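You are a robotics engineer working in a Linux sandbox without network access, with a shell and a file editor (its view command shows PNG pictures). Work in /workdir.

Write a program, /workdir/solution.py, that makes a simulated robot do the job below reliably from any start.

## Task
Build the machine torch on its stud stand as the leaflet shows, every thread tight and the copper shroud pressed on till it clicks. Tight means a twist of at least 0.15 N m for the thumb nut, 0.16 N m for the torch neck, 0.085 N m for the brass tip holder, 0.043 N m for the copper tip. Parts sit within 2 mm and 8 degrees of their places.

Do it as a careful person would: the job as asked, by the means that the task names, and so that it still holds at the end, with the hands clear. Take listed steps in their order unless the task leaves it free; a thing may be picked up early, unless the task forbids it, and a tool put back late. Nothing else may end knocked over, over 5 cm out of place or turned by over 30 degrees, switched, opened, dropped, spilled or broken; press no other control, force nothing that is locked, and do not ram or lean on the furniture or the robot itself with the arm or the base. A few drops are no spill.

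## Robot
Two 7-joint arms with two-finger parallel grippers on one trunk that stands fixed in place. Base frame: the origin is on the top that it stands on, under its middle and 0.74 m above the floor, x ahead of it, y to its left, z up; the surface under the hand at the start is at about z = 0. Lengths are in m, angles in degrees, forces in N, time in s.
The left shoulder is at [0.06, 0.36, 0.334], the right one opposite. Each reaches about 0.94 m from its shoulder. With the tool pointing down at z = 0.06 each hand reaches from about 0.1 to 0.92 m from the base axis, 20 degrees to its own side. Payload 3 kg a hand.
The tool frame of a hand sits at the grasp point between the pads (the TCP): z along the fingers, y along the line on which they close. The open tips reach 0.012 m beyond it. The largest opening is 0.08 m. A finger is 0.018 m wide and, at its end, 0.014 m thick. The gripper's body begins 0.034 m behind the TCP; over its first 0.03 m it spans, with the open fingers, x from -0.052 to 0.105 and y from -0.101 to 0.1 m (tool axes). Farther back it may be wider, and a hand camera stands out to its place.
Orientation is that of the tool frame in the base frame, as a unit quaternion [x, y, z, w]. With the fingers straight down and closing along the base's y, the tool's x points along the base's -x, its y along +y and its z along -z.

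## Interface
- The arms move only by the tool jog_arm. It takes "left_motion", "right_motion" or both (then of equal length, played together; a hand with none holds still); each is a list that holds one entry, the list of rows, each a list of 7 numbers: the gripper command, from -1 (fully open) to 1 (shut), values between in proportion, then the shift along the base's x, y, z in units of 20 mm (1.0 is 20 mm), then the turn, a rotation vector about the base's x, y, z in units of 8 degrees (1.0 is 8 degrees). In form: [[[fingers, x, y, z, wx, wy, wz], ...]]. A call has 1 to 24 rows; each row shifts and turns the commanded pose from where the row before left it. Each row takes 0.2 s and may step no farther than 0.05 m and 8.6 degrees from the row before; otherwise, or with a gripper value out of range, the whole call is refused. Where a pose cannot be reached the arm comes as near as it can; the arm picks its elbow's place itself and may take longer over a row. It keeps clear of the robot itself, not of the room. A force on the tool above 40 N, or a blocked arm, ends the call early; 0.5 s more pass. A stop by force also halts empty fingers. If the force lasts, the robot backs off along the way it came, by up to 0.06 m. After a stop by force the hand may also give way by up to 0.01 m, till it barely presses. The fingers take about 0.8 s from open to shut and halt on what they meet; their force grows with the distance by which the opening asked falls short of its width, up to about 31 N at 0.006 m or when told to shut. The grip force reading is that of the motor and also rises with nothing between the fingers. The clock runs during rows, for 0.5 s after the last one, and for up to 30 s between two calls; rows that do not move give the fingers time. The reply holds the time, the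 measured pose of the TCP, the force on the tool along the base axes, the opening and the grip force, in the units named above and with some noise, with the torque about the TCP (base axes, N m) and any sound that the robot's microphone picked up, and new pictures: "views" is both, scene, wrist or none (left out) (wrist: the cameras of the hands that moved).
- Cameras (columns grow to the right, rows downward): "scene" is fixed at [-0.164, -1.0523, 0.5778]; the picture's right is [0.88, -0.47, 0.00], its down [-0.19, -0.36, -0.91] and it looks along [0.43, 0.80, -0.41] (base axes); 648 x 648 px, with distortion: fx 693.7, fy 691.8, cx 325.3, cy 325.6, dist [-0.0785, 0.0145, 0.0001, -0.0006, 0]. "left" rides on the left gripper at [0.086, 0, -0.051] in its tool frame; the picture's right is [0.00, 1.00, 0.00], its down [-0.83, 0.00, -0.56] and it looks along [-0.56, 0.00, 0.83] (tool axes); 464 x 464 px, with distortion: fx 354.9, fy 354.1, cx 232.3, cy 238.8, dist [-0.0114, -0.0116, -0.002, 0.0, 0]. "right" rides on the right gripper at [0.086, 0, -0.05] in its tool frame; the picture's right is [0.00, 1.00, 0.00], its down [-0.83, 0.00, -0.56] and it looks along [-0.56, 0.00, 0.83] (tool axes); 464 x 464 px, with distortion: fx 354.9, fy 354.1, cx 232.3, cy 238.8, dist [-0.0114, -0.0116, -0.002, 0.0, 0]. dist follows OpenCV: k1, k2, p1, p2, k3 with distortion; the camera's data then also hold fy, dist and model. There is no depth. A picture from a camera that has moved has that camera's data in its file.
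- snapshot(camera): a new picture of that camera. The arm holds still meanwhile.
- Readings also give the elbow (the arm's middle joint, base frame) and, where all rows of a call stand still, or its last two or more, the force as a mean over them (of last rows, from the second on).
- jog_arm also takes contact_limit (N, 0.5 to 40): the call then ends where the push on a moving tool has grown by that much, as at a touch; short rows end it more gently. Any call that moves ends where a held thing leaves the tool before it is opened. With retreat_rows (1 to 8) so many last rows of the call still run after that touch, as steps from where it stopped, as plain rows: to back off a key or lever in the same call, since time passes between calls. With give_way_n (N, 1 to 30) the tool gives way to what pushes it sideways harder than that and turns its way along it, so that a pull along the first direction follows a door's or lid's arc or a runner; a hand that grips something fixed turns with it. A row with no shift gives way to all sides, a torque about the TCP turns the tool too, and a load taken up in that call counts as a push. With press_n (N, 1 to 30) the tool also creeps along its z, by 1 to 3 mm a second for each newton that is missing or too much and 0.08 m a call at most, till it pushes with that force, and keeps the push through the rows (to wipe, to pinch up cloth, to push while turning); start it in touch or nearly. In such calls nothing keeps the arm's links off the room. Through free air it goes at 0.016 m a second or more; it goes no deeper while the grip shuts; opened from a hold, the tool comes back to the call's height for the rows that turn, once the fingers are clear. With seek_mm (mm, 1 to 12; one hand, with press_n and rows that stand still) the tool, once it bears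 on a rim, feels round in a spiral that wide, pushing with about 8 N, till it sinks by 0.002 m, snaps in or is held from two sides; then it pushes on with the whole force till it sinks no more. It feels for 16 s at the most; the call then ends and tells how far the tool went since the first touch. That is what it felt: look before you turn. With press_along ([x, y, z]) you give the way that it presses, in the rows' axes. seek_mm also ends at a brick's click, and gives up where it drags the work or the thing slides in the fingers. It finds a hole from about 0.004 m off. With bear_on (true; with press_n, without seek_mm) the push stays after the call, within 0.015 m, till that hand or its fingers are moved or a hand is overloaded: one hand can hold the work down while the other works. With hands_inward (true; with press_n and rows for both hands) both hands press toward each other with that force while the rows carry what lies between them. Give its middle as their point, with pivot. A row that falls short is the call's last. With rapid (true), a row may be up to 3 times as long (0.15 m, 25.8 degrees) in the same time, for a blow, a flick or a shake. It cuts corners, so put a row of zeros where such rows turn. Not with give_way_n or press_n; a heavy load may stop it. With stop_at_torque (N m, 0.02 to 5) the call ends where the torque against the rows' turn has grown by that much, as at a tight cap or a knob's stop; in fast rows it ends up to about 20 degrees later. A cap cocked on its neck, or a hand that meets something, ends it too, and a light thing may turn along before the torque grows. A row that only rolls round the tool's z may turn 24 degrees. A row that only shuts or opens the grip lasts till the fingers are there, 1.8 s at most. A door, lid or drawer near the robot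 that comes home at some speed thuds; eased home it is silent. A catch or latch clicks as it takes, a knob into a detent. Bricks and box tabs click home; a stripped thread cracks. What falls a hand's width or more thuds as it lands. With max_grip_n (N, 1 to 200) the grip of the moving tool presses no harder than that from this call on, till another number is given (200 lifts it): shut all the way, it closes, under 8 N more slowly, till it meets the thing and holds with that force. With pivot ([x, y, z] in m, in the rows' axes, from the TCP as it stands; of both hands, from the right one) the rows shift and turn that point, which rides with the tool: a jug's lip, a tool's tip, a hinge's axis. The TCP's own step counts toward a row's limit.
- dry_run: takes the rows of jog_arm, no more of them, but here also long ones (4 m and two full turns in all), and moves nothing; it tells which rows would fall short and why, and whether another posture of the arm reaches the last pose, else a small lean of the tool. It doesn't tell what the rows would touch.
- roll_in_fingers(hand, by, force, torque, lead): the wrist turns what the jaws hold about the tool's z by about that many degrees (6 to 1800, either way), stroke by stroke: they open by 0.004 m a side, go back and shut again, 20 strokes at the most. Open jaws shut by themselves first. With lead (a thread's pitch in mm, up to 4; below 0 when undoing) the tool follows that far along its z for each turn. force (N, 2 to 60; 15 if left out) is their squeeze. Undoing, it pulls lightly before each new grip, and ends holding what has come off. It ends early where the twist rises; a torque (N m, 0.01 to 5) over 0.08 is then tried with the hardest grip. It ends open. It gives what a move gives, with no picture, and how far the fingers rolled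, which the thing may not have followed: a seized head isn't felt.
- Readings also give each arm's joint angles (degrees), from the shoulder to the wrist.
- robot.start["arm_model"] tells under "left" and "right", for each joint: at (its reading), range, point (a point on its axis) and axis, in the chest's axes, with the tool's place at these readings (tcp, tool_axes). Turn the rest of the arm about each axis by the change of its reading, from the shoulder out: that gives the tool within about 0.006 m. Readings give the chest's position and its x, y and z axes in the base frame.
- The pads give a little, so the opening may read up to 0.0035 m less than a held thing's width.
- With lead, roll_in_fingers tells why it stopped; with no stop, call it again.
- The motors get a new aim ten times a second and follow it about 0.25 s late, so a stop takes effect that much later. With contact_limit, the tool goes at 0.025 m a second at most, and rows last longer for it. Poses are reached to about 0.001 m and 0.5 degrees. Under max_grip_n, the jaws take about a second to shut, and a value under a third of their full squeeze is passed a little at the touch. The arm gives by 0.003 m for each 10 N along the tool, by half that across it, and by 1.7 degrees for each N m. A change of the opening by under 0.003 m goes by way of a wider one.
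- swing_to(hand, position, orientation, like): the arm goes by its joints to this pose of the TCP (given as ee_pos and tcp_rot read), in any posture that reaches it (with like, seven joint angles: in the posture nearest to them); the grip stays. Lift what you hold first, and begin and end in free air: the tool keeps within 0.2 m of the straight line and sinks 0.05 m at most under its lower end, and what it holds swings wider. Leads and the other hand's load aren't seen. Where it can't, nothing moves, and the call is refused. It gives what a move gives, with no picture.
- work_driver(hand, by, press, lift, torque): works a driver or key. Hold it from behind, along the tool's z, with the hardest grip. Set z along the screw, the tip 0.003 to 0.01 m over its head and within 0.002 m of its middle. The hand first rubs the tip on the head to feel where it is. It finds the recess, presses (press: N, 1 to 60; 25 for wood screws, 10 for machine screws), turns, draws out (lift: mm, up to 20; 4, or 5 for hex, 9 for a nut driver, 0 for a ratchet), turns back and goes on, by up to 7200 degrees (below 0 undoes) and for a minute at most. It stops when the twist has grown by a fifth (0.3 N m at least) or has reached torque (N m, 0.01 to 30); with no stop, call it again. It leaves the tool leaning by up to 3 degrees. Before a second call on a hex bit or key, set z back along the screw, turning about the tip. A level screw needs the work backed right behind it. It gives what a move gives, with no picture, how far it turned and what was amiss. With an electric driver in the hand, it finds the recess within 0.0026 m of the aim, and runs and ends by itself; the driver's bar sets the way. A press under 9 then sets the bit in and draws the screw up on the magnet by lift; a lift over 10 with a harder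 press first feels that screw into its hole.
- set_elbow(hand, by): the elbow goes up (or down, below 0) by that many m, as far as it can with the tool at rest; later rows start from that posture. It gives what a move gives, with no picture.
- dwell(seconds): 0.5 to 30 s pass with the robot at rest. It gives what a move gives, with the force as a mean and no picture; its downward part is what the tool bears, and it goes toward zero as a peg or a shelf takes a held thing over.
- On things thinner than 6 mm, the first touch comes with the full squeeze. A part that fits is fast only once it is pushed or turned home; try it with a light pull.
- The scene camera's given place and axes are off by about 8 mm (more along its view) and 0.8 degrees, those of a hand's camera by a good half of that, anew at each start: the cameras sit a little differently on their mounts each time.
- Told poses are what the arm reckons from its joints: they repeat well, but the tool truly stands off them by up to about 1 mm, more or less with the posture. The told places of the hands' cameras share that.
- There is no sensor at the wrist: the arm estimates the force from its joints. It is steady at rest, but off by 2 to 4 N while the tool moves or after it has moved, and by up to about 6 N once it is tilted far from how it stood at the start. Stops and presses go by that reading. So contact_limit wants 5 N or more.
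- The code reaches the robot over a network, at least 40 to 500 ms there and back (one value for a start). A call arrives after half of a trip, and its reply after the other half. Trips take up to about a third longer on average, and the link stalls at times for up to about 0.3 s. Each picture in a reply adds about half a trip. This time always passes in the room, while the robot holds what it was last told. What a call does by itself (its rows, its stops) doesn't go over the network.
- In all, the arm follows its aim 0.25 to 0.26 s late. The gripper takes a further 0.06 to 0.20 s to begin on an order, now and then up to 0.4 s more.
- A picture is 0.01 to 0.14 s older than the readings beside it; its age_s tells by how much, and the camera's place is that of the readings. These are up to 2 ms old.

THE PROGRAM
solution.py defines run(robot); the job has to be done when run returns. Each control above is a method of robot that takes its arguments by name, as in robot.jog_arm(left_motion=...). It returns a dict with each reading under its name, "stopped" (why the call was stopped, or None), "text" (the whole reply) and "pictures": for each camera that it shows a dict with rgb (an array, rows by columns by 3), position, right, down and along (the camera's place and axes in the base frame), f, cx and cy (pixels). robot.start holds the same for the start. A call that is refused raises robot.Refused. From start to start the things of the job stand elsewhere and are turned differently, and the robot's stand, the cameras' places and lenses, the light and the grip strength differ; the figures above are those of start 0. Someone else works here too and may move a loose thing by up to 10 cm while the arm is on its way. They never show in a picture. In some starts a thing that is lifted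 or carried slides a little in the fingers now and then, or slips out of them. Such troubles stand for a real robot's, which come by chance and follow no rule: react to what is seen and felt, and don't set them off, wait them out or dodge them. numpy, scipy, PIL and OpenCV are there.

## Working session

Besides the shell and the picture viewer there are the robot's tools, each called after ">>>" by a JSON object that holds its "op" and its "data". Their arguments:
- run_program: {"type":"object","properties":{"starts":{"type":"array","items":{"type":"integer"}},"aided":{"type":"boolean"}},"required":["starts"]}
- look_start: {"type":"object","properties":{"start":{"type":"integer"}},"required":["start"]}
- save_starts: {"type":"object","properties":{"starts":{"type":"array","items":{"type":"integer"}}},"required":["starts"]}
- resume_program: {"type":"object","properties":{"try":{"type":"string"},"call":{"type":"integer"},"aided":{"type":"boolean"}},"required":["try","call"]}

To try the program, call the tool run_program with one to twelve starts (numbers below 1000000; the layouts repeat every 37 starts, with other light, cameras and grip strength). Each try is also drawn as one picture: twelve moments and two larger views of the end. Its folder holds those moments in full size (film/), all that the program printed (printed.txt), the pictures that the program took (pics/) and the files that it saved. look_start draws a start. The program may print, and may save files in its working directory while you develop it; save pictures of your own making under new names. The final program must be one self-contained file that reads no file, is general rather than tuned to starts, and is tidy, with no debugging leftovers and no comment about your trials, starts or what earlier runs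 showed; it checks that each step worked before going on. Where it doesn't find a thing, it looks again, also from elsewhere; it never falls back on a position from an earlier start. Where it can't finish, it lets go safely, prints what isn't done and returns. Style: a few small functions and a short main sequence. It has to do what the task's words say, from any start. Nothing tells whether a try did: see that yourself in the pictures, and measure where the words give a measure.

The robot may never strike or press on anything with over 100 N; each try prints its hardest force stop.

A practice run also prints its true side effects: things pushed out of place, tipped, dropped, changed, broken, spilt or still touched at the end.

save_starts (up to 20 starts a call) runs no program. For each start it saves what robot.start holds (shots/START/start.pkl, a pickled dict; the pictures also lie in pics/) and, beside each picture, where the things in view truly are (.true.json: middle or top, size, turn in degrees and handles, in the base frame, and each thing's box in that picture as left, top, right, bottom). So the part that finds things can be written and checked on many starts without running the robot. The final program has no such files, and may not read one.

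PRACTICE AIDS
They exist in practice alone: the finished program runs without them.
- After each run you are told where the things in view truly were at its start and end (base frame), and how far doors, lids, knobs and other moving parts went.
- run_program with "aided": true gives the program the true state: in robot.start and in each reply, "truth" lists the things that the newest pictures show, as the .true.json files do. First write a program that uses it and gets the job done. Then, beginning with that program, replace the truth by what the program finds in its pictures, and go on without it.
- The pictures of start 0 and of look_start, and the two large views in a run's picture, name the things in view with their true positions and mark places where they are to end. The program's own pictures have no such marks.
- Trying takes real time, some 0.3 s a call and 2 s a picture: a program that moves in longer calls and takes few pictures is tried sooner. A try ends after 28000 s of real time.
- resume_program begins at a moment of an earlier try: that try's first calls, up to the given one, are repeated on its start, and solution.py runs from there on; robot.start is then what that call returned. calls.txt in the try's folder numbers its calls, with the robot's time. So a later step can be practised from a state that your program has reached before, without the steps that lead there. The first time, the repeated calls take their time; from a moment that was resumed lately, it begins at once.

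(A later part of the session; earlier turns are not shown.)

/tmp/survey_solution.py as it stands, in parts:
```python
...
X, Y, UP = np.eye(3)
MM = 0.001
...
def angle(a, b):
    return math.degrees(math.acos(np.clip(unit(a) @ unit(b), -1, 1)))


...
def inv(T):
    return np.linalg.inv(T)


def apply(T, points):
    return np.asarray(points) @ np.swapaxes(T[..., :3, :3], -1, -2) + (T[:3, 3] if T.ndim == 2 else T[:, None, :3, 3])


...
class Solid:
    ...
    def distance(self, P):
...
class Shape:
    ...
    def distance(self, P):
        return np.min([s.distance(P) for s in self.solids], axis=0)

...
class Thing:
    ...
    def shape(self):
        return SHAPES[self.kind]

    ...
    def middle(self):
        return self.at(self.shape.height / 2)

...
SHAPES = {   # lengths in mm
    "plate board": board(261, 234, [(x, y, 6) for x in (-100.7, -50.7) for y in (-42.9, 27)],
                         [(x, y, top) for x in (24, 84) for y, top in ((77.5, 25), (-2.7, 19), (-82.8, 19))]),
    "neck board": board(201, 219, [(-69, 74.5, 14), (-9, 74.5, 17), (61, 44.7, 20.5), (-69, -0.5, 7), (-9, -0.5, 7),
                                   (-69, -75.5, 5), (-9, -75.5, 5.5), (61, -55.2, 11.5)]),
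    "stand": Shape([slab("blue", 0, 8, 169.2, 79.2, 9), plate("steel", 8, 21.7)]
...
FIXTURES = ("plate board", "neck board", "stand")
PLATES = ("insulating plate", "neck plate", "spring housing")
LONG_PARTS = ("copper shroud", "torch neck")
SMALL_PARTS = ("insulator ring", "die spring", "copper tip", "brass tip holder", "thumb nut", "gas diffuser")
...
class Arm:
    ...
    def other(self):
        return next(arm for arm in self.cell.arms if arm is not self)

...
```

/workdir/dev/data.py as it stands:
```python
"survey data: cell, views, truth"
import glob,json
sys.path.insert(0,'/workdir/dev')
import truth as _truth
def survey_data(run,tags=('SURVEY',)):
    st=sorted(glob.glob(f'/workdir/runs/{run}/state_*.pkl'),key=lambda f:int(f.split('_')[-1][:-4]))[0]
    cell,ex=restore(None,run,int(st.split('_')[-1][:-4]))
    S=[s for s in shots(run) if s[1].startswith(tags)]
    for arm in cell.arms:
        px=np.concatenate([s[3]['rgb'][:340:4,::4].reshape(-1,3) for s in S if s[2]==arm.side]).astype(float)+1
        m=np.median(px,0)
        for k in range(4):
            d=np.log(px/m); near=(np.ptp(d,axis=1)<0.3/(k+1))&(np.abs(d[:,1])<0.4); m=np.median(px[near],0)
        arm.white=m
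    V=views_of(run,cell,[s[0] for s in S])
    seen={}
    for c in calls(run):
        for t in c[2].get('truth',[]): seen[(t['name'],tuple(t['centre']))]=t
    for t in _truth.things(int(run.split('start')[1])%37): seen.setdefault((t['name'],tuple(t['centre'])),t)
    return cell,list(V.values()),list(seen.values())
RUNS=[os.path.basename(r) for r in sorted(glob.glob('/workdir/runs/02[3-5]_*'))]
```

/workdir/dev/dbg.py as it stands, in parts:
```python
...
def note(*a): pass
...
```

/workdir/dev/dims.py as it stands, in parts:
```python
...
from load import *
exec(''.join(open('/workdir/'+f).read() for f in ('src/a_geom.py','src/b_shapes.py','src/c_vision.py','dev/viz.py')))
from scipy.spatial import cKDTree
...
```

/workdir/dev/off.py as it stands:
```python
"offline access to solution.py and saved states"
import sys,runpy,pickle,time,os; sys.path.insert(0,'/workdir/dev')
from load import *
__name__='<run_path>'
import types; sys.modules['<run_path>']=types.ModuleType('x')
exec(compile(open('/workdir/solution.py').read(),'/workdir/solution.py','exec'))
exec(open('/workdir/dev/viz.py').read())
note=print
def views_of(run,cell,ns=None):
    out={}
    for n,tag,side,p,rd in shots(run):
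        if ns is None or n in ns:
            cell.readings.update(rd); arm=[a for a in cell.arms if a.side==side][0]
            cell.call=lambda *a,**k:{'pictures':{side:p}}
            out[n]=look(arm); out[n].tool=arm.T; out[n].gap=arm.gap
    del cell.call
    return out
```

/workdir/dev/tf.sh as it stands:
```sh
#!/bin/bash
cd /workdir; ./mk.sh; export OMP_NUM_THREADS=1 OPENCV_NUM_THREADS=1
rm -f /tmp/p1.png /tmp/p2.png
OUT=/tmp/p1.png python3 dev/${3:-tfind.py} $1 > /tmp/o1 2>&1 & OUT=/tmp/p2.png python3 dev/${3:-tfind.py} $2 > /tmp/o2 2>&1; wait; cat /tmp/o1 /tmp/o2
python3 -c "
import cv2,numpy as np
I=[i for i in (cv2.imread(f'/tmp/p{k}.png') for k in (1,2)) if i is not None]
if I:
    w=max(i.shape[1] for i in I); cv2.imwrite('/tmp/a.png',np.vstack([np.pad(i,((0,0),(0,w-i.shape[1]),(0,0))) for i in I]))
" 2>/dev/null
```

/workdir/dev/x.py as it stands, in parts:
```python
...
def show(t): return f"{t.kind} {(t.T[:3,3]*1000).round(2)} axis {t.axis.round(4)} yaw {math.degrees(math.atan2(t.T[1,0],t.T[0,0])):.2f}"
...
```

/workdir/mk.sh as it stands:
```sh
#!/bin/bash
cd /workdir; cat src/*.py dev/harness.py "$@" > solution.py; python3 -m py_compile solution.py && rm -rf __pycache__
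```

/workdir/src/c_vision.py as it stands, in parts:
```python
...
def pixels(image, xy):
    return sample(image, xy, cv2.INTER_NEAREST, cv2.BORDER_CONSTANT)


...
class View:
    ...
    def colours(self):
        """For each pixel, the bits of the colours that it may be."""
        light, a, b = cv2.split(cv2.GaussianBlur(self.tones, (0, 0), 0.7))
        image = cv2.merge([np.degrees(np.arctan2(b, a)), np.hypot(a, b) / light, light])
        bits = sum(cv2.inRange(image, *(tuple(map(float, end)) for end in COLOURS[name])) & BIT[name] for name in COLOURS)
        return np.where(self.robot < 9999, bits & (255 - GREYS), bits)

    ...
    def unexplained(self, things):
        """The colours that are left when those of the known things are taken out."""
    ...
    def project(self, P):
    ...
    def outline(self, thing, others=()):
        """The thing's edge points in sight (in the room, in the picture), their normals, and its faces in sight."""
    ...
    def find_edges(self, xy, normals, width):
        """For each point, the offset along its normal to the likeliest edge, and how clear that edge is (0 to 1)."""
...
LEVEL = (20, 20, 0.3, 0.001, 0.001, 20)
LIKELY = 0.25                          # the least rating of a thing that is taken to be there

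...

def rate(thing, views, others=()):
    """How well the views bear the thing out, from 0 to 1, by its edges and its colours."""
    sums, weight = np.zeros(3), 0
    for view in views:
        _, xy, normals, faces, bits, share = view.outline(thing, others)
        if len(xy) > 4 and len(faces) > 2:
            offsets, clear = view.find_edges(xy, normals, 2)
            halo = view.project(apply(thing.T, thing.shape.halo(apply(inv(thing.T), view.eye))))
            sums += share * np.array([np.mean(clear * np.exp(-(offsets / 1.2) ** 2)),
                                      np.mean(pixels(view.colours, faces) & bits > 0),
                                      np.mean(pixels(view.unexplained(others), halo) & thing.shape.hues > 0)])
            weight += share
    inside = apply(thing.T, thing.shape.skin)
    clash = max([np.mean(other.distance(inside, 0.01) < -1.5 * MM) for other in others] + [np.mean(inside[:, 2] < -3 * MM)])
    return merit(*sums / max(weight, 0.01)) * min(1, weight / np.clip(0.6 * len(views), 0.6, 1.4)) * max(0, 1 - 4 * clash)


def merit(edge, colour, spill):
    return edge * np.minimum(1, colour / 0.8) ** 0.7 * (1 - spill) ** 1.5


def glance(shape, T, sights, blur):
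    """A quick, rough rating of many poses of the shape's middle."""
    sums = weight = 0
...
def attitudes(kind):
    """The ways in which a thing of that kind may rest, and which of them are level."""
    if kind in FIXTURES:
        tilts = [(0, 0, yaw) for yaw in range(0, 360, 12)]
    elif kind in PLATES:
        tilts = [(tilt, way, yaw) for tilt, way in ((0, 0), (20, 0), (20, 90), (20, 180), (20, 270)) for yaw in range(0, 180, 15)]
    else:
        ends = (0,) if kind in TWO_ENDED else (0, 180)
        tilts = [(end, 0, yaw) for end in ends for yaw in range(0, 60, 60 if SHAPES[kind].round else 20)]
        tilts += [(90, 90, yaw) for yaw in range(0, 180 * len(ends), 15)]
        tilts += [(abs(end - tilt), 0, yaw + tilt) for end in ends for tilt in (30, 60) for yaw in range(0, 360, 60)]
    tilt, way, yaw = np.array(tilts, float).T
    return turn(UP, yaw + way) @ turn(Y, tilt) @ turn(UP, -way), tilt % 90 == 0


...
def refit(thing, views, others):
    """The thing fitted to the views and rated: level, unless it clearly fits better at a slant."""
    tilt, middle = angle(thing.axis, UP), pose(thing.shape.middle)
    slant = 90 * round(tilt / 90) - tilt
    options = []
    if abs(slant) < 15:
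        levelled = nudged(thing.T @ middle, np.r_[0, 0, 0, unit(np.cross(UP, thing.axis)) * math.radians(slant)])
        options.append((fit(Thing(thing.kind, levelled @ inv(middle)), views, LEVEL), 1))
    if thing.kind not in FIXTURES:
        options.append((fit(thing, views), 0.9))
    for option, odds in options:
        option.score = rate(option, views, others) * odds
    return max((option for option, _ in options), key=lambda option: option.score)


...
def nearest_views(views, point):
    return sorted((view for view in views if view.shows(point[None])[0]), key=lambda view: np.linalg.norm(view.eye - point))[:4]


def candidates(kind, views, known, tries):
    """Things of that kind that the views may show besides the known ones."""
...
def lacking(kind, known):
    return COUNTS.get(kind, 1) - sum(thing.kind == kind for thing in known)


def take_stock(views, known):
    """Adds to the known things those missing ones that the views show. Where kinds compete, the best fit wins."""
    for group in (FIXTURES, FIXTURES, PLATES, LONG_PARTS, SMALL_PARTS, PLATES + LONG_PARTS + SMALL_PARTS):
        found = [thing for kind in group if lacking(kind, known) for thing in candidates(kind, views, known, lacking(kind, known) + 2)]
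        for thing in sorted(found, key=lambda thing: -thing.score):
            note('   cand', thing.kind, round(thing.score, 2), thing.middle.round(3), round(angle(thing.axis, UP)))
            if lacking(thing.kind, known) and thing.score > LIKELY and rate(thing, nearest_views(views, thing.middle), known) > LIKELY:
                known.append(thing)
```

View /tmp/a.png

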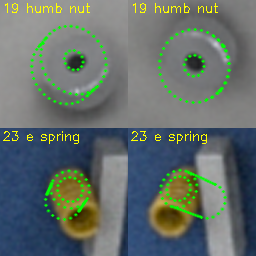

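>>> {"op": "run_program", "data": {"starts": [15,18,22,24,25,30,31,32,33,34,35,36], "aided": true}}

```text
start 15: the program ran to its end; ended at 114 s after 88 calls; force stops 0; side effects: none; picture: runs/025_start15/film.png
truly, at the start (base frame, m): spring housing middle [0.239, 0.041, 0.027], turned -73.0 degrees; die spring middle [0.467, -0.166, 0.012], turned -47.0 degrees; die spring middle [0.369, -0.144, 0.012], turned -116.0 degrees; die spring middle [0.473, 0.107, 0.012], turned -175.0 degrees; neck plate middle [0.22, -0.153, 0.019], turned -108.0 degrees; insulator ring middle [0.184, -0.554, 0.005], turned 23.0 degrees; gas diffuser middle [0.421, -0.114, 0.01], turned -160.0 degrees; thumb nut middle [0.371, -0.486, 0.02], turned 89.0 degrees; thumb nut middle [0.329, -0.301, 0.02], turned 117.0 degrees; torch neck middle [0.368, -0.398, 0.055], turned -11.0 degrees; brass tip holder middle [0.191, -0.505, 0.012], turned -146.0 degrees; copper tip middle [0.469, -0.364, 0.015], turned 100.0 degrees; copper shroud middle [0.454, -0.401, 0.029], turned -167.0 degrees; leaflet middle [0.615, -0.211, 0.133], turned -87.0 degrees; blue neck board middle [0.33, -0.391, 0.011], turned -92.0 degrees
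truly, at the end (base frame, m): insulating plate middle [0.163, 0.017, 0.023], turned -73.0 degrees; spring housing middle [0.239, 0.041, 0.027], turned -73.0 degrees; die spring middle [0.467, -0.166, 0.012], turned -47.0 degrees; die spring middle [0.203, 0.232, 0.012], turned 163.0 degrees; die spring middle [0.369, -0.144, 0.012], turned -116.0 degrees; die spring middle [0.473, 0.107, 0.012], turned -175.0 degrees; neck plate middle [0.22, -0.153, 0.019], turned -108.0 degrees; insulator ring middle [0.184, -0.554, 0.005], turned 23.0 degrees; gas diffuser middle [0.421, -0.114, 0.01], turned -160.0 degrees; thumb nut middle [0.371, -0.486, 0.02], turned 89.0 degrees; thumb nut middle [0.329, -0.301, 0.02], turned 117.0 degrees; torch neck middle [0.368, -0.398, 0.055], turned -11.0 degrees; brass tip holder middle [0.191, -0.505, 0.012], turned -146.0 degrees; copper shroud middle [0.454, -0.401, 0.029], turned -167.0 degrees; blue plate board middle [0.226, 0.093, 0.013], turned -73.0 degrees; blue neck board middle [0.33, -0.391, 0.011], turned -92.0 degrees

start 18: the program ran to its end; ended at 126 s after 90 calls; force stops 0; side effects: none; picture: runs/025_start18/film.png
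truly, at the start (base frame, m): insulating plate middle [0.26, 0.315, 0.023], turned -90.0 degrees; spring housing middle [0.39, 0.55, 0.008], turned -169.0 degrees; die spring middle [0.176, 0.156, 0.012], turned 97.0 degrees; die spring middle [0.207, 0.485, 0.012], turned 137.0 degrees; die spring middle [0.457, 0.471, 0.024], turned 124.0 degrees; neck plate middle [0.355, 0.318, 0.031], turned -55.0 degrees; insulator ring middle [0.418, -0.107, 0.005], turned 83.0 degrees; gas diffuser middle [0.181, 0.013, 0.022], turned -130.0 degrees; thumb nut middle [0.097, -0.174, 0.008], turned 6.0 degrees; thumb nut middle [0.211, 0.138, 0.008], turned -44.0 degrees; torch neck middle [0.127, -0.118, 0.055], turned 165.0 degrees; brass tip holder middle [0.205, 0.193, 0.012], turned 145.0 degrees; copper tip middle [0.234, 0.182, 0.015], turned -25.0 degrees; copper shroud middle [0.426, 0.16, 0.029], turned 78.0 degrees; leaflet middle [0.628, 0.066, 0.133], turned -84.0 degrees; blue plate board middle [0.342, 0.369, 0.013], turned -90.0 degrees
truly, at the end (base frame, m): insulating plate middle [0.26, 0.315, 0.023], turned -90.0 degrees; die spring middle [0.176, 0.156, 0.012], turned 97.0 degrees; die spring middle [0.194, 0.321, 0.012], turned 166.0 degrees; neck plate middle [0.355, 0.318, 0.031], turned -55.0 degrees; insulator ring middle [0.418, -0.107, 0.005], turned 83.0 degrees; gas diffuser middle [0.181, 0.013, 0.022], turned -130.0 degrees; thumb nut middle [0.097, -0.174, 0.008], turned 6.0 degrees; thumb nut middle [0.211, 0.138, 0.008], turned -44.0 degrees; torch neck middle [0.127, -0.118, 0.055], turned 165.0 degrees; brass tip holder middle [0.205, 0.193, 0.012], turned 145.0 degrees; copper tip middle [0.234, 0.182, 0.015], turned -25.0 degrees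; copper shroud middle [0.426, 0.16, 0.029], turned 78.0 degrees; blue plate board middle [0.342, 0.369, 0.013], turned -90.0 degrees; leaflet middle [0.628, 0.066, 0.133], turned -84.0 degrees; blue neck board middle [0.245, -0.11, 0.011], turned -113.0 degrees; rusty roll middle [0.415, -1.04, 0.023], turned -90.0 degrees

start 22: the program ran to its end; ended at 148 s after 88 calls; force stops 0; side effects: none; picture: runs/025_start22/film.png
truly, at the start (base frame, m): insulating plate middle [0.245, 0.214, 0.023], turned -90.0 degrees; spring housing middle [0.363, 0.316, 0.027], turned 99.0 degrees; die spring middle [0.396, -0.002, 0.012], turned 103.0 degrees; die spring middle [0.236, 0.047, 0.012], turned 157.0 degrees; die spring middle [0.263, 0.426, 0.012], turned -70.0 degrees; die spring middle [0.235, 0.434, 0.012], turned 77.0 degrees; neck plate middle [0.488, 0.291, 0.026], turned -13.0 degrees; insulator ring middle [0.176, 0.05, 0.005], turned 70.0 degrees; gas diffuser middle [0.412, -0.208, 0.022], turned -91.0 degrees; thumb nut middle [0.207, -0.207, 0.008], turned 75.0 degrees; torch neck middle [0.447, -0.003, 0.043], turned -72.0 degrees; brass tip holder middle [0.395, -0.342, 0.012], turned 68.0 degrees; copper tip middle [0.293, -0.276, 0.027], turned 95.0 degrees; copper shroud middle [0.441, -0.289, 0.041], turned 72.0 degrees; leaflet middle [0.627, -0.015, 0.133], turned -83.0 degrees; blue plate board middle [0.327, 0.268, 0.013], turned -90.0 degrees
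truly, at the end (base frame, m): insulating plate middle [0.245, 0.214, 0.023], turned -90.0 degrees; spring housing middle [0.363, 0.316, 0.027], turned 99.0 degrees; die spring middle [0.396, -0.002, 0.012], turned 103.0 degrees; die spring middle [0.236, 0.047, 0.012], turned 157.0 degrees; die spring middle [0.263, 0.426, 0.012], turned -70.0 degrees; die spring middle [0.235, 0.434, 0.012], turned 77.0 degrees; insulator ring middle [0.176, 0.05, 0.005], turned 70.0 degrees; gas diffuser middle [0.412, -0.208, 0.022], turned -91.0 degrees; thumb nut middle [0.271, -0.326, 0.008], turned -88.0 degrees; thumb nut middle [0.207, -0.207, 0.008], turned 75.0 degrees; torch neck middle [0.447, -0.003, 0.043], turned -72.0 degrees; brass tip holder middle [0.395, -0.342, 0.012], turned 68.0 degrees; copper tip middle [0.293, -0.276, 0.027], turned 95.0 degrees; copper shroud middle [0.441, -0.289, 0.041], turned 72.0 degrees; blue plate board middle [0.327, 0.268, 0.013], turned -90.0 degrees; leaflet middle [0.627, -0.015, 0.133], turned -83.0 degrees

start 24: the program ran to its end; ended at 149 s after 89 calls; force stops 0; side effects: none; picture: runs/025_start24/film.png
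truly, at the start (base frame, m): insulating plate middle [0.26, 0.215, 0.023], turned -90.0 degrees; spring housing middle [0.17, 0.107, 0.008], turned 95.0 degrees; die spring middle [0.367, 0.13, 0.012], turned 51.0 degrees; die spring middle [0.485, 0.312, 0.012], turned -151.0 degrees; die spring middle [0.365, 0.439, 0.012], turned 25.0 degrees; die spring middle [0.249, 0.441, 0.012], turned 112.0 degrees; neck plate middle [0.335, 0.269, 0.031], turned -84.0 degrees; insulator ring middle [0.186, 0.001, 0.005], turned 175.0 degrees; gas diffuser middle [0.369, -0.297, 0.022], turned 152.0 degrees; thumb nut middle [0.352, -0.052, 0.008], turned -20.0 degrees; thumb nut middle [0.43, -0.044, 0.008], turned 2.0 degrees; torch neck middle [0.191, -0.06, 0.043], turned -162.0 degrees; brass tip holder middle [0.413, -0.263, 0.024], turned -171.0 degrees; copper tip middle [0.189, -0.147, 0.015], turned -98.0 degrees; copper shroud middle [0.189, -0.24, 0.029], turned -60.0 degrees; leaflet middle [0.635, 0.037, 0.133], turned -94.0 degrees
truly, at the end (base frame, m): insulating plate middle [0.26, 0.215, 0.023], turned -90.0 degrees; spring housing middle [0.17, 0.107, 0.008], turned 95.0 degrees; die spring middle [0.367, 0.13, 0.012], turned 51.0 degrees; die spring middle [0.365, 0.439, 0.012], turned 25.0 degrees; die spring middle [0.249, 0.441, 0.012], turned 112.0 degrees; neck plate middle [0.335, 0.269, 0.031], turned -84.0 degrees; insulator ring middle [0.186, 0.001, 0.005], turned 175.0 degrees; gas diffuser middle [0.369, -0.297, 0.022], turned 152.0 degrees; thumb nut middle [0.352, -0.052, 0.008], turned -20.0 degrees; thumb nut middle [0.43, -0.044, 0.008], turned 2.0 degrees; torch neck middle [0.191, -0.06, 0.043], turned -162.0 degrees; brass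 tip holder middle [0.413, -0.263, 0.024], turned -171.0 degrees; copper tip middle [0.189, -0.147, 0.015], turned -98.0 degrees; copper shroud middle [0.189, -0.24, 0.029], turned -60.0 degrees; blue plate board middle [0.342, 0.269, 0.013], turned -90.0 degrees; leaflet middle [0.635, 0.037, 0.133], turned -94.0 degrees

start 25: the program ran to its end; ended at 121 s after 86 calls; force stops 0; side effects: none; picture: runs/025_start25/film.png
truly, at the start (base frame, m): insulating plate middle [0.21, 0.115, 0.023], turned -90.0 degrees; spring housing middle [0.333, -0.068, 0.008], turned 129.0 degrees; die spring middle [0.188, 0.216, 0.024], turned 58.0 degrees; die spring middle [0.284, 0.211, 0.024], turned 82.0 degrees; die spring middle [0.157, 0.038, 0.012], turned 167.0 degrees; neck plate middle [0.375, 0.237, 0.031], turned 94.0 degrees; insulator ring middle [0.381, -0.055, 0.005], turned 89.0 degrees; gas diffuser middle [0.218, -0.374, 0.022], turned 166.0 degrees; thumb nut middle [0.265, -0.42, 0.008], turned 101.0 degrees; thumb nut middle [0.119, 0.019, 0.008], turned 156.0 degrees; torch neck middle [0.2, -0.184, 0.055], turned 101.0 degrees; brass tip holder middle [0.141, -0.256, 0.012], turned -58.0 degrees; copper tip middle [0.35, -0.453, 0.015], turned 81.0 degrees; copper shroud middle [0.301, -0.347, 0.041], turned -12.0 degrees; leaflet middle [0.547, -0.085, 0.133], turned -95.0 degrees; blue neck board middle [0.296, -0.278, 0.011], turned -87.0 degrees
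truly, at the end (base frame, m): insulating plate middle [0.21, 0.115, 0.023], turned -90.0 degrees; spring housing middle [0.333, -0.068, 0.008], turned 129.0 degrees; die spring middle [0.188, 0.216, 0.024], turned 58.0 degrees; die spring middle [0.284, 0.211, 0.024], turned 82.0 degrees; die spring middle [0.157, 0.038, 0.012], turned 167.0 degrees; neck plate middle [0.375, 0.237, 0.031], turned 94.0 degrees; insulator ring middle [0.381, -0.055, 0.005], turned 89.0 degrees; gas diffuser middle [0.218, -0.374, 0.022], turned 166.0 degrees; thumb nut middle [0.265, -0.42, 0.008], turned 101.0 degrees; thumb nut middle [0.119, 0.019, 0.008], turned 156.0 degrees; torch neck middle [0.2, -0.184, 0.055], turned 101.0 degrees; brass tip holder middle [0.141, -0.256, 0.012], turned -58.0 degrees; copper tip middle [0.35, -0.453, 0.015], turned 81.0 degrees; copper shroud middle [0.301, -0.347, 0.041], turned -12.0 degrees; blue plate board middle [0.293, 0.169, 0.013], turned -90.0 degrees; leaflet middle [0.547, -0.085, 0.133], turned -95.0 degrees

start 30: the program ran to its end; ended at 136 s after 87 calls; force stops 0; side effects: none; picture: runs/025_start30/film.png
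truly, at the start (base frame, m): insulating plate middle [0.258, 0.229, 0.023], turned -89.0 degrees; spring housing middle [0.438, 0.445, 0.016], turned -85.0 degrees; die spring middle [0.409, 0.308, 0.024], turned -93.0 degrees; die spring middle [0.361, 0.449, 0.012], turned 155.0 degrees; die spring middle [0.35, 0.313, 0.024], turned 31.0 degrees; die spring middle [0.372, 0.185, 0.024], turned -96.0 degrees; neck plate middle [0.324, 0.098, 0.02], turned 155.0 degrees; insulator ring middle [0.389, -0.013, 0.005], turned 37.0 degrees; gas diffuser middle [0.168, 0.056, 0.01], turned 48.0 degrees; thumb nut middle [0.181, -0.274, 0.008], turned -119.0 degrees; thumb nut middle [0.173, -0.109, 0.008], turned 54.0 degrees; torch neck middle [0.448, -0.213, 0.055], turned 3.0 degrees; brass tip holder middle [0.235, 0.03, 0.012], turned -177.0 degrees; copper tip middle [0.206, 0.024, 0.015], turned -127.0 degrees; copper shroud middle [0.285, -0.341, 0.029], turned 120.0 degrees; leaflet middle [0.619, 0.035, 0.133], turned -90.0 degrees
truly, at the end (base frame, m): insulating plate middle [0.258, 0.229, 0.023], turned -89.0 degrees; spring housing middle [0.438, 0.445, 0.016], turned -85.0 degrees; die spring middle [0.361, 0.449, 0.012], turned 155.0 degrees; die spring middle [0.35, 0.313, 0.024], turned 31.0 degrees; die spring middle [0.372, 0.185, 0.024], turned -96.0 degrees; neck plate middle [0.324, 0.098, 0.02], turned 155.0 degrees; insulator ring middle [0.389, -0.013, 0.005], turned 37.0 degrees; gas diffuser middle [0.168, 0.056, 0.01], turned 48.0 degrees; thumb nut middle [0.181, -0.274, 0.008], turned -119.0 degrees; thumb nut middle [0.173, -0.109, 0.008], turned 54.0 degrees; torch neck middle [0.448, -0.213, 0.055], turned 3.0 degrees; brass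 tip holder middle [0.235, 0.03, 0.012], turned -177.0 degrees; copper tip middle [0.206, 0.024, 0.015], turned -127.0 degrees; copper shroud middle [0.285, -0.341, 0.029], turned 120.0 degrees; blue plate board middle [0.339, 0.285, 0.013], turned -89.0 degrees; leaflet middle [0.619, 0.035, 0.133], turned -90.0 degrees

start 31: the program ran to its end; ended at 135 s after 87 calls; force stops 0; side effects: none; picture: runs/025_start31/film.png
truly, at the start (base frame, m): insulating plate middle [0.27, 0.205, 0.023], turned -87.0 degrees; spring housing middle [0.182, 0.015, 0.008], turned 77.0 degrees; die spring middle [0.401, 0.167, 0.024], turned -176.0 degrees; die spring middle [0.177, 0.24, 0.012], turned -130.0 degrees; die spring middle [0.475, 0.27, 0.012], turned -143.0 degrees; die spring middle [0.4, 0.027, 0.012], turned -85.0 degrees; neck plate middle [0.451, 0.011, 0.019], turned -86.0 degrees; insulator ring middle [0.261, -0.159, 0.017], turned -8.0 degrees; gas diffuser middle [0.308, 0.089, 0.018], turned 60.0 degrees; thumb nut middle [0.468, -0.224, 0.008], turned -58.0 degrees; thumb nut middle [0.448, -0.066, 0.008], turned -166.0 degrees; torch neck middle [0.182, -0.241, 0.014], turned -101.0 degrees; brass tip holder middle [0.401, 0.075, 0.012], turned 12.0 degrees; copper tip middle [0.346, -0.338, 0.015], turned -12.0 degrees; copper shroud middle [0.371, -0.077, 0.029], turned 94.0 degrees; leaflet middle [0.613, 0.069, 0.133], turned -89.0 degrees
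truly, at the end (base frame, m): insulating plate middle [0.27, 0.205, 0.023], turned -87.0 degrees; spring housing middle [0.182, 0.015, 0.008], turned 77.0 degrees; die spring middle [0.401, 0.167, 0.024], turned -176.0 degrees; die spring middle [0.177, 0.24, 0.012], turned -130.0 degrees; die spring middle [0.4, 0.027, 0.012], turned -85.0 degrees; neck plate middle [0.451, 0.011, 0.019], turned -86.0 degrees; insulator ring middle [0.261, -0.159, 0.017], turned -8.0 degrees; gas diffuser middle [0.308, 0.089, 0.018], turned 60.0 degrees; thumb nut middle [0.468, -0.224, 0.008], turned -58.0 degrees; thumb nut middle [0.448, -0.066, 0.008], turned -166.0 degrees; torch neck middle [0.182, -0.241, 0.014], turned -101.0 degrees; brass tip holder middle [0.401, 0.075, 0.012], turned 12.0 degrees; copper tip middle [0.346, -0.338, 0.015], turned -12.0 degrees; copper shroud middle [0.371, -0.077, 0.029], turned 94.0 degrees; blue plate board middle [0.35, 0.263, 0.013], turned -87.0 degrees; leaflet middle [0.613, 0.069, 0.133], turned -89.0 degrees

start 32: the program ran to its end; ended at 125 s after 83 calls; force stops 0; side effects: none; picture: runs/025_start32/film.png
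truly, at the start (base frame, m): insulating plate middle [0.26, 0.115, 0.023], turned -90.0 degrees; spring housing middle [0.478, 0.205, 0.017], turned -33.0 degrees; die spring middle [0.276, 0.333, 0.012], turned -41.0 degrees; die spring middle [0.219, 0.236, 0.012], turned -141.0 degrees; die spring middle [0.389, 0.062, 0.024], turned -28.0 degrees; die spring middle [0.272, 0.235, 0.024], turned 81.0 degrees; neck plate middle [0.414, -0.073, 0.019], turned -154.0 degrees; insulator ring middle [0.134, -0.07, 0.005], turned 162.0 degrees; gas diffuser middle [0.214, 0.003, 0.01], turned -80.0 degrees; thumb nut middle [0.205, -0.107, 0.008], turned 163.0 degrees; thumb nut middle [0.355, -0.297, 0.02], turned -9.0 degrees; torch neck middle [0.341, -0.448, 0.043], turned -140.0 degrees; brass tip holder middle [0.488, -0.324, 0.012], turned 24.0 degrees; copper tip middle [0.243, -0.2, 0.027], turned 174.0 degrees; copper shroud middle [0.343, -0.383, 0.041], turned -107.0 degrees; leaflet middle [0.614, -0.095, 0.133], turned -91.0 degrees
truly, at the end (base frame, m): insulating plate middle [0.26, 0.115, 0.023], turned -90.0 degrees; die spring middle [0.276, 0.333, 0.012], turned -41.0 degrees; die spring middle [0.219, 0.236, 0.012], turned -141.0 degrees; die spring middle [0.389, 0.062, 0.024], turned -28.0 degrees; die spring middle [0.272, 0.235, 0.024], turned 81.0 degrees; neck plate middle [0.414, -0.073, 0.019], turned -154.0 degrees; insulator ring middle [0.134, -0.07, 0.005], turned 162.0 degrees; gas diffuser middle [0.214, 0.003, 0.01], turned -80.0 degrees; thumb nut middle [0.205, -0.107, 0.008], turned 163.0 degrees; thumb nut middle [0.355, -0.297, 0.02], turned -9.0 degrees; torch neck middle [0.341, -0.448, 0.043], turned -140.0 degrees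; brass tip holder middle [0.488, -0.324, 0.012], turned 24.0 degrees; copper tip middle [0.243, -0.2, 0.027], turned 174.0 degrees; copper shroud middle [0.343, -0.383, 0.041], turned -107.0 degrees; blue plate board middle [0.342, 0.169, 0.013], turned -90.0 degrees; leaflet middle [0.614, -0.095, 0.133], turned -91.0 degrees

start 33: the program ran to its end; ended at 120 s after 86 calls; force stops 0; side effects: none; picture: runs/025_start33/film.png
truly, at the start (base frame, m): insulating plate middle [0.26, 0.215, 0.023], turned -90.0 degrees; spring housing middle [0.184, 0.065, 0.008], turned -157.0 degrees; die spring middle [0.208, 0.389, 0.012], turned -138.0 degrees; die spring middle [0.403, 0.357, 0.024], turned 123.0 degrees; die spring middle [0.355, 0.083, 0.006], turned -89.0 degrees; die spring middle [0.352, 0.055, 0.012], turned 129.0 degrees; neck plate middle [0.428, 0.084, 0.019], turned -111.0 degrees; insulator ring middle [0.394, -0.281, 0.017], turned 133.0 degrees; gas diffuser middle [0.365, -0.102, 0.022], turned -90.0 degrees; thumb nut middle [0.21, -0.304, 0.011], turned 111.0 degrees; thumb nut middle [0.174, -0.203, 0.008], turned 82.0 degrees; torch neck middle [0.337, -0.287, 0.055], turned 17.0 degrees; brass tip holder middle [0.318, -0.23, 0.024], turned -24.0 degrees; copper tip middle [0.211, -0.25, 0.015], turned 89.0 degrees; copper shroud middle [0.247, -0.094, 0.025], turned -164.0 degrees; leaflet middle [0.63, 0.088, 0.133], turned -87.0 degrees
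truly, at the end (base frame, m): insulating plate middle [0.26, 0.215, 0.023], turned -90.0 degrees; spring housing middle [0.184, 0.065, 0.008], turned -157.0 degrees; die spring middle [0.208, 0.389, 0.012], turned -138.0 degrees; die spring middle [0.403, 0.357, 0.024], turned 123.0 degrees; die spring middle [0.355, 0.083, 0.006], turned -89.0 degrees; die spring middle [0.352, 0.055, 0.012], turned 129.0 degrees; neck plate middle [0.428, 0.084, 0.019], turned -111.0 degrees; insulator ring middle [0.394, -0.281, 0.017], turned 133.0 degrees; gas diffuser middle [0.365, -0.102, 0.022], turned -90.0 degrees; thumb nut middle [0.21, -0.304, 0.011], turned 111.0 degrees; thumb nut middle [0.174, -0.203, 0.008], turned 82.0 degrees; torch neck middle [0.337, -0.287, 0.055], turned 17.0 degrees; brass tip holder middle [0.318, -0.23, 0.024], turned -24.0 degrees; copper tip middle [0.211, -0.25, 0.015], turned 89.0 degrees; copper shroud middle [0.247, -0.094, 0.025], turned -164.0 degrees; blue plate board middle [0.342, 0.269, 0.013], turned -90.0 degrees

start 34: the program ran to its end; ended at 114 s after 89 calls; force stops 0; side effects: none; picture: runs/025_start34/film.png
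truly, at the start (base frame, m): insulating plate middle [0.263, 0.232, 0.023], turned -91.0 degrees; spring housing middle [0.168, 0.2, 0.008], turned 65.0 degrees; die spring middle [0.456, 0.2, 0.024], turned -77.0 degrees; die spring middle [0.449, 0.008, 0.012], turned 8.0 degrees; die spring middle [0.199, 0.111, 0.012], turned -74.0 degrees; die spring middle [0.335, 0.408, 0.024], turned -60.0 degrees; neck plate middle [0.489, 0.31, 0.026], turned 156.0 degrees; gas diffuser middle [0.192, -0.233, 0.01], turned -92.0 degrees; thumb nut middle [0.445, -0.074, 0.008], turned 130.0 degrees; thumb nut middle [0.408, -0.009, 0.01], turned 87.0 degrees; torch neck middle [0.392, -0.011, 0.027], turned 92.0 degrees; brass tip holder middle [0.255, 0.028, 0.02], turned -118.0 degrees; copper tip middle [0.271, -0.33, 0.015], turned 109.0 degrees; copper shroud middle [0.343, -0.065, 0.014], turned -21.0 degrees; leaflet middle [0.62, -0.045, 0.133], turned -102.0 degrees; blue plate board middle [0.346, 0.285, 0.013], turned -91.0 degrees
truly, at the end (base frame, m): insulating plate middle [0.263, 0.232, 0.023], turned -91.0 degrees; spring housing middle [0.168, 0.2, 0.008], turned 65.0 degrees; die spring middle [0.456, 0.2, 0.024], turned -77.0 degrees; die spring middle [0.449, 0.008, 0.012], turned 8.0 degrees; die spring middle [0.199, 0.111, 0.012], turned -74.0 degrees; die spring middle [0.335, 0.408, 0.024], turned -60.0 degrees; neck plate middle [0.489, 0.31, 0.026], turned 156.0 degrees; gas diffuser middle [0.192, -0.233, 0.01], turned -92.0 degrees; thumb nut middle [0.408, -0.009, 0.01], turned 87.0 degrees; torch neck middle [0.392, -0.011, 0.027], turned 92.0 degrees; brass tip holder middle [0.255, 0.028, 0.02], turned -118.0 degrees; copper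 tip middle [0.271, -0.33, 0.015], turned 109.0 degrees; copper shroud middle [0.343, -0.065, 0.014], turned -21.0 degrees; blue plate board middle [0.346, 0.285, 0.013], turned -91.0 degrees; leaflet middle [0.62, -0.045, 0.133], turned -102.0 degrees; blue neck board middle [0.335, -0.199, 0.011], turned -90.0 degrees

start 35: the program ran to its end; ended at 111 s after 86 calls; force stops 0; side effects: none; picture: runs/025_start35/film.png
truly, at the start (base frame, m): insulating plate middle [0.259, 0.111, 0.023], turned -90.0 degrees; spring housing middle [0.503, 0.191, 0.015], turned -161.0 degrees; die spring middle [0.373, -0.106, 0.012], turned 29.0 degrees; die spring middle [0.246, 0.327, 0.012], turned -26.0 degrees; die spring middle [0.228, 0.195, 0.024], turned -81.0 degrees; neck plate middle [0.188, -0.031, 0.019], turned 50.0 degrees; insulator ring middle [0.155, -0.159, 0.005], turned 81.0 degrees; gas diffuser middle [0.354, -0.204, 0.01], turned -3.0 degrees; thumb nut middle [0.316, -0.21, 0.008], turned -144.0 degrees; thumb nut middle [0.367, -0.339, 0.02], turned 30.0 degrees; torch neck middle [0.262, -0.493, 0.014], turned -174.0 degrees; brass tip holder middle [0.35, -0.282, 0.024], turned 163.0 degrees; copper tip middle [0.352, -0.131, 0.005], turned -86.0 degrees; copper shroud middle [0.209, -0.412, 0.041], turned -3.0 degrees; leaflet middle [0.593, -0.11, 0.133], turned -91.0 degrees; blue plate board middle [0.342, 0.165, 0.013], turned -90.0 degrees
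truly, at the end (base frame, m): insulating plate middle [0.259, 0.111, 0.023], turned -90.0 degrees; spring housing middle [0.503, 0.191, 0.015], turned -161.0 degrees; die spring middle [0.246, 0.327, 0.012], turned -26.0 degrees; die spring middle [0.228, 0.195, 0.024], turned -81.0 degrees; die spring middle [0.299, -0.013, 0.02], turned 131.0 degrees; neck plate middle [0.188, -0.031, 0.019], turned 50.0 degrees; insulator ring middle [0.155, -0.159, 0.005], turned 81.0 degrees; gas diffuser middle [0.354, -0.204, 0.01], turned -3.0 degrees; thumb nut middle [0.316, -0.21, 0.008], turned -144.0 degrees; thumb nut middle [0.367, -0.339, 0.02], turned 30.0 degrees; brass tip holder middle [0.35, -0.282, 0.024], turned 163.0 degrees; copper tip middle [0.352, -0.131, 0.005], turned -86.0 degrees; blue plate board middle [0.342, 0.165, 0.013], turned -90.0 degrees; leaflet middle [0.593, -0.11, 0.133], turned -91.0 degrees

start 36: the program ran to its end; ended at 121 s after 88 calls; force stops 0; side effects: none; picture: runs/025_start36/film.png
truly, at the start (base frame, m): insulating plate middle [0.25, 0.207, 0.023], turned -88.0 degrees; spring housing middle [0.17, -0.008, 0.008], turned -30.0 degrees; die spring middle [0.46, 0.07, 0.012], turned -166.0 degrees; die spring middle [0.33, 0.426, 0.012], turned -33.0 degrees; die spring middle [0.236, 0.391, 0.024], turned 49.0 degrees; die spring middle [0.511, 0.256, 0.012], turned -160.0 degrees; neck plate middle [0.402, 0.144, 0.031], turned 174.0 degrees; insulator ring middle [0.367, -0.308, 0.01], turned 142.0 degrees; gas diffuser middle [0.357, 0.028, 0.01], turned -95.0 degrees; thumb nut middle [0.228, -0.324, 0.008], turned -103.0 degrees; thumb nut middle [0.235, -0.273, 0.02], turned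 81.0 degrees; torch neck middle [0.358, -0.188, 0.055], turned -141.0 degrees; brass tip holder middle [0.335, -0.088, 0.012], turned 114.0 degrees; copper tip middle [0.383, -0.116, 0.027], turned -108.0 degrees; copper shroud middle [0.384, -0.049, 0.029], turned 131.0 degrees; leaflet middle [0.633, 0.003, 0.133], turned -98.0 degrees
truly, at the end (base frame, m): insulating plate middle [0.25, 0.207, 0.023], turned -88.0 degrees; spring housing middle [0.17, -0.008, 0.008], turned -30.0 degrees; die spring middle [0.46, 0.07, 0.012], turned -166.0 degrees; die spring middle [0.33, 0.426, 0.012], turned -33.0 degrees; neck plate middle [0.402, 0.144, 0.031], turned 174.0 degrees; insulator ring middle [0.367, -0.308, 0.01], turned 142.0 degrees; gas diffuser middle [0.357, 0.028, 0.01], turned -95.0 degrees; thumb nut middle [0.228, -0.324, 0.008], turned -103.0 degrees; thumb nut middle [0.235, -0.273, 0.02], turned 81.0 degrees; torch neck middle [0.358, -0.188, 0.055], turned -141.0 degrees; brass tip holder middle [0.335, -0.088, 0.012], turned 114.0 degrees; copper tip middle [0.383, -0.116, 0.027], turned -108.0 degrees; copper shroud middle [0.384, -0.049, 0.029], turned 131.0 degrees; blue plate board middle [0.331, 0.263, 0.013], turned -88.0 degrees; leaflet middle [0.633, 0.003, 0.133], turned -98.0 degrees; blue neck board middle [0.335, -0.199, 0.011], turned -90.0 degrees
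```

```bash
cd /workdir; grep -h "REFUSED\|STOP" runs/02[45]_*/log.txt | cut -c1-200 | head; dev/tf.sh 15,18,22,24,25,30 31,32,33,34,35,36
```

```text
15 16s board 40 board 49 stand 66 plate 63 plate 65 [28] housi 76 shrou 71 neck 59 ring !!MISSING1 sprin 67 58 58 57 [46] tip 69 holde 81 [41] nut 65 64 [45] diffu 71 [32]
18 15s board 27 !!d=2 t0/0 board 47 stand 50 plate 62 plate 57 housi 83 [32] shrou 71 neck 65 ring 75 sprin 67 67 61 53 [51] tip 56 holde 68 [31] nut 50 50 [44] diffu 38 !!d=203 t90/0 [35]
22 16s board 43 board 72 stand 71 plate 75 plate 62 [29] housi 74 shrou 73 [38] neck 63 ring 78 sprin 70 62 62 61 [45] tip 79 holde 78 [30] nut 57 !!d=184 t180/0 53 [51] diffu 91 [35]
24 17s board 41 [27] board 66 stand 72 plate 72 plate 67 [27] housi 77 shrou 89 [32] neck 80 ring 85 sprin 72 68 67 59 [34] tip 83 holde 81 [28] nut 61 56 [46] diffu 84 [31]
25 20s board 56 board 70 stand 61 plate 82 plate 71 housi 75 shrou 79 neck 82 ring 81 sprin 70 56 55 54 [57] tip 69 holde 71 [27] nut 57 40 [47] diffu 89 [38]
30 19s board 60 board 50 stand 57 plate 71 plate 52 [26] housi 67 shrou 52 neck 71 ring 69 sprin 72 67 63 57 [39] tip 68 holde 64 [37] nut 54 53 [37] diffu 60 [38]
31 18s board 46 board 63 stand 71 plate 78 plate 64 housi 67 shrou 77 [33] neck 63 ring 69 sprin 70 64 61 56 [54] tip 61 holde 80 nut 51 50 [44] diffu 84 [46]
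32 16s board 41 board 64 stand 72 plate 81 plate 70 [34] housi 76 shrou 76 neck 63 ring 80 sprin 77 76 72 70 [52] tip 81 holde 73 [47] nut 75 55 [38] diffu 73 [36]
33 15s board 38 board 64 stand 65 plate 74 plate 76 housi 81 [30] shrou 69 neck 70 ring 74 sprin 75 68 67 57 [44] tip 71 holde 77 [44] nut 54 52 [46] diffu 74 [37]
34 18s board 39 board 63 stand 61 plate 72 plate 62 housi 68 shrou 55 neck !!MISSING1 ring 72 sprin 69 62 52 49 [43] tip 59 holde 55 [38] nut 47 29 !!d=20 t118/33 [42] diffu 59 [30]
35 18s board 47 board 61 stand 68 plate 78 plate 52 [30] housi 72 [42] shrou 79 [26] neck 52 ring 73 sprin 70 66 65 63 [38] tip 68 holde 80 [34] nut 76 51 [38] diffu 63 [37]
36 16s board 49 board 70 stand 66 plate 70 plate 67 housi 64 shrou 68 [38] neck 78 ring 60 sprin 67 58 50 50 [37] tip 83 holde 70 [33] nut 55 50 [40] diffu 57 [27]
```

View /tmp/a.png

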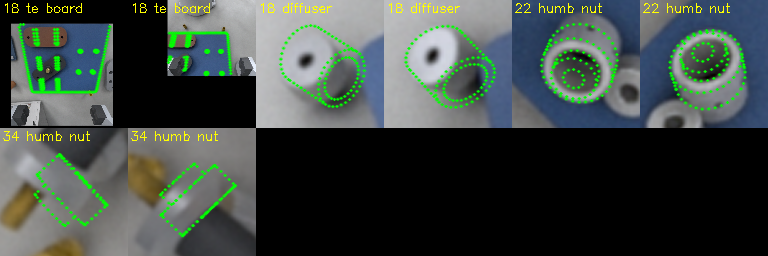

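```bash
cd /workdir && python3 - <<'EOF'
p='src/c_vision.py'; s=open(p).read()
i=s.index('def rate('); j=s.index('def merit(')
s=s[:i]+'''def rate(thing, views, others=()):
    """How well the views bear the thing out, from 0 to 1, by its edges and its colours."""
    sums, weight = np.zeros(3), 0
    for view in views:
        _, xy, normals, faces, bits, share = view.outline(thing, others)
        if len(xy) > 4 and len(faces) > 2:
            offsets, clear = view.find_edges(xy, normals, 2)
            halo = view.project(apply(thing.T, thing.shape.halo(apply(inv(thing.T), view.eye))))
            left = view.unexplained(others)
            colour = 0.35 * (pixels(view.colours, faces) & bits > 0) + 0.65 * (pixels(left, faces) & bits > 0)
            sums += share * np.array([np.mean(clear * np.exp(-(offsets / 1.2) ** 2)), colour.mean(),
                                      np.mean(pixels(left, halo) & thing.shape.hues > 0)])
            weight += share
    return merit(*sums / max(weight, 0.01)) * min(1, weight / np.clip(0.6 * len(views), 0.6, 1.4))


def clash(thing, others):
    """Which share of the thing would lie in the table or in another thing."""
    inside = apply(thing.T, thing.shape.skin - 2.5 * MM * thing.shape.normals)
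    return max(np.mean(distances < 0) for distances in [inside[:, 2]] + [other.distance(inside, 0.01) for other in others])


'''+s[j:]
s=s.replace("        option.score = rate(option, views, others) * odds\n","        option.odds = odds * max(0, 1 - 4 * clash(option, others))\n        option.score = rate(option, views, others) * option.odds\n")
s=s.replace('''        tilts += [(90, 90, yaw) for yaw in range(0, 180 * len(ends), 15)]
''','''        tilts += [(tilt, 90, yaw) for tilt in (90, 72, 108)[:3 if kind in LONG_PARTS else 1] for yaw in range(0, 180 * len(ends), 15)]
''')
i=s.index('def take_stock(')
s=s[:i]+'''def take_stock(views, known):
    """Adds to the known things those missing ones that the views show. Where kinds compete, the best fit wins."""
    for group in (FIXTURES, FIXTURES, PLATES, LONG_PARTS, SMALL_PARTS, PLATES + LONG_PARTS + SMALL_PARTS):
        found = [thing for kind in group if lacking(kind, known)
                 for thing in candidates(kind, views, known, lacking(kind, known) + 2 + 2 * (not SHAPES[kind].hues))]
        for thing in found: note('   cand', thing.kind, round(thing.score, 2), thing.middle.round(3), round(angle(thing.axis, UP)))
        while found := [thing for thing in found if lacking(thing.kind, known) and thing.score > LIKELY]:
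            known.append(max(found, key=lambda thing: thing.score))
            found.remove(known[-1])
            for i, thing in enumerate(found):
                if known[-1].distance(thing.middle[None], 0.2)[0] < thing.shape.size + 0.02:
                    found[i] = refit(thing, nearest_views(views, thing.middle), known)
'''
s=s.replace("        option.odds = odds * max(0, 1 - 4 * clash(option, others))\n        option.score = rate(option, views, others) * option.odds\n","        option.score = rate(option, views, others) * odds * max(0, 1 - 4 * clash(option, others))\n")
s=s.replace("LIKELY = 0.25 ","LIKELY = 0.22 ")
open(p,'w').write(s)
EOF
dev/tf.sh 23:plate_board,15:insulator_ring 18:diffuser,34:torch dbg.py
```

```text
23 plate board []
  spot [ 0.294 -0.042  0.01 ] 0.14 [ 0.298 -0.     0.013] 0
  spot [ 0.236 -0.012  0.01 ] 0.2 [ 0.29  -0.009  0.012] 0
  spot [0.323 0.017 0.01 ] 0.15 [ 0.299 -0.003  0.012] 0
  spot [ 0.265 -0.1    0.01 ] 0.16 [ 0.26  -0.031  0.013] 0
  spot [0.352 0.368 0.01 ] 0.2 [0.331 0.446 0.012] 0
Traceback (most recent call last):
  File "/workdir/dev/dbg.py", line 16, in <module>
    c=np.array(tr[0]['centre'])
               ~~^^^
IndexError: list index out of range
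18 gas diffuser [([0.181, 0.013, 0.022], 0, -130.0)]
  spot [ 0.096 -0.176  0.006] 0.38 [ 0.103 -0.179  0.01 ] 90
  spot [0.213 0.136 0.016] 0.35 [0.213 0.141 0.01 ] 90
  spot [0.177 0.013 0.026] 0.66 [0.18  0.012 0.02 ] 0
  spot [ 0.114 -0.176  0.016] 0.38 [ 0.103 -0.178  0.01 ] 90
  spot [0.162 0.019 0.006] 0.29 [0.174 0.015 0.015] 36
34 torch neck [([0.392, -0.011, 0.027], 71, 92.0)]
  spot [ 0.364 -0.012  0.016] 0.5 [ 0.392 -0.01   0.028] 72
  spot [ 0.471 -0.645  0.006] 0.16 [ 0.493 -0.65   0.011] 91
  spot [0.253 0.027 0.016] 0.04 [0.247 0.059 0.02 ] 90
  spot [ 0.528 -0.659  0.006] 0.18 [ 0.515 -0.647  0.025] 98
  spot [ 0.232 -0.652  0.056] 0.05 [ 0.235 -0.665  0.035] 52
```

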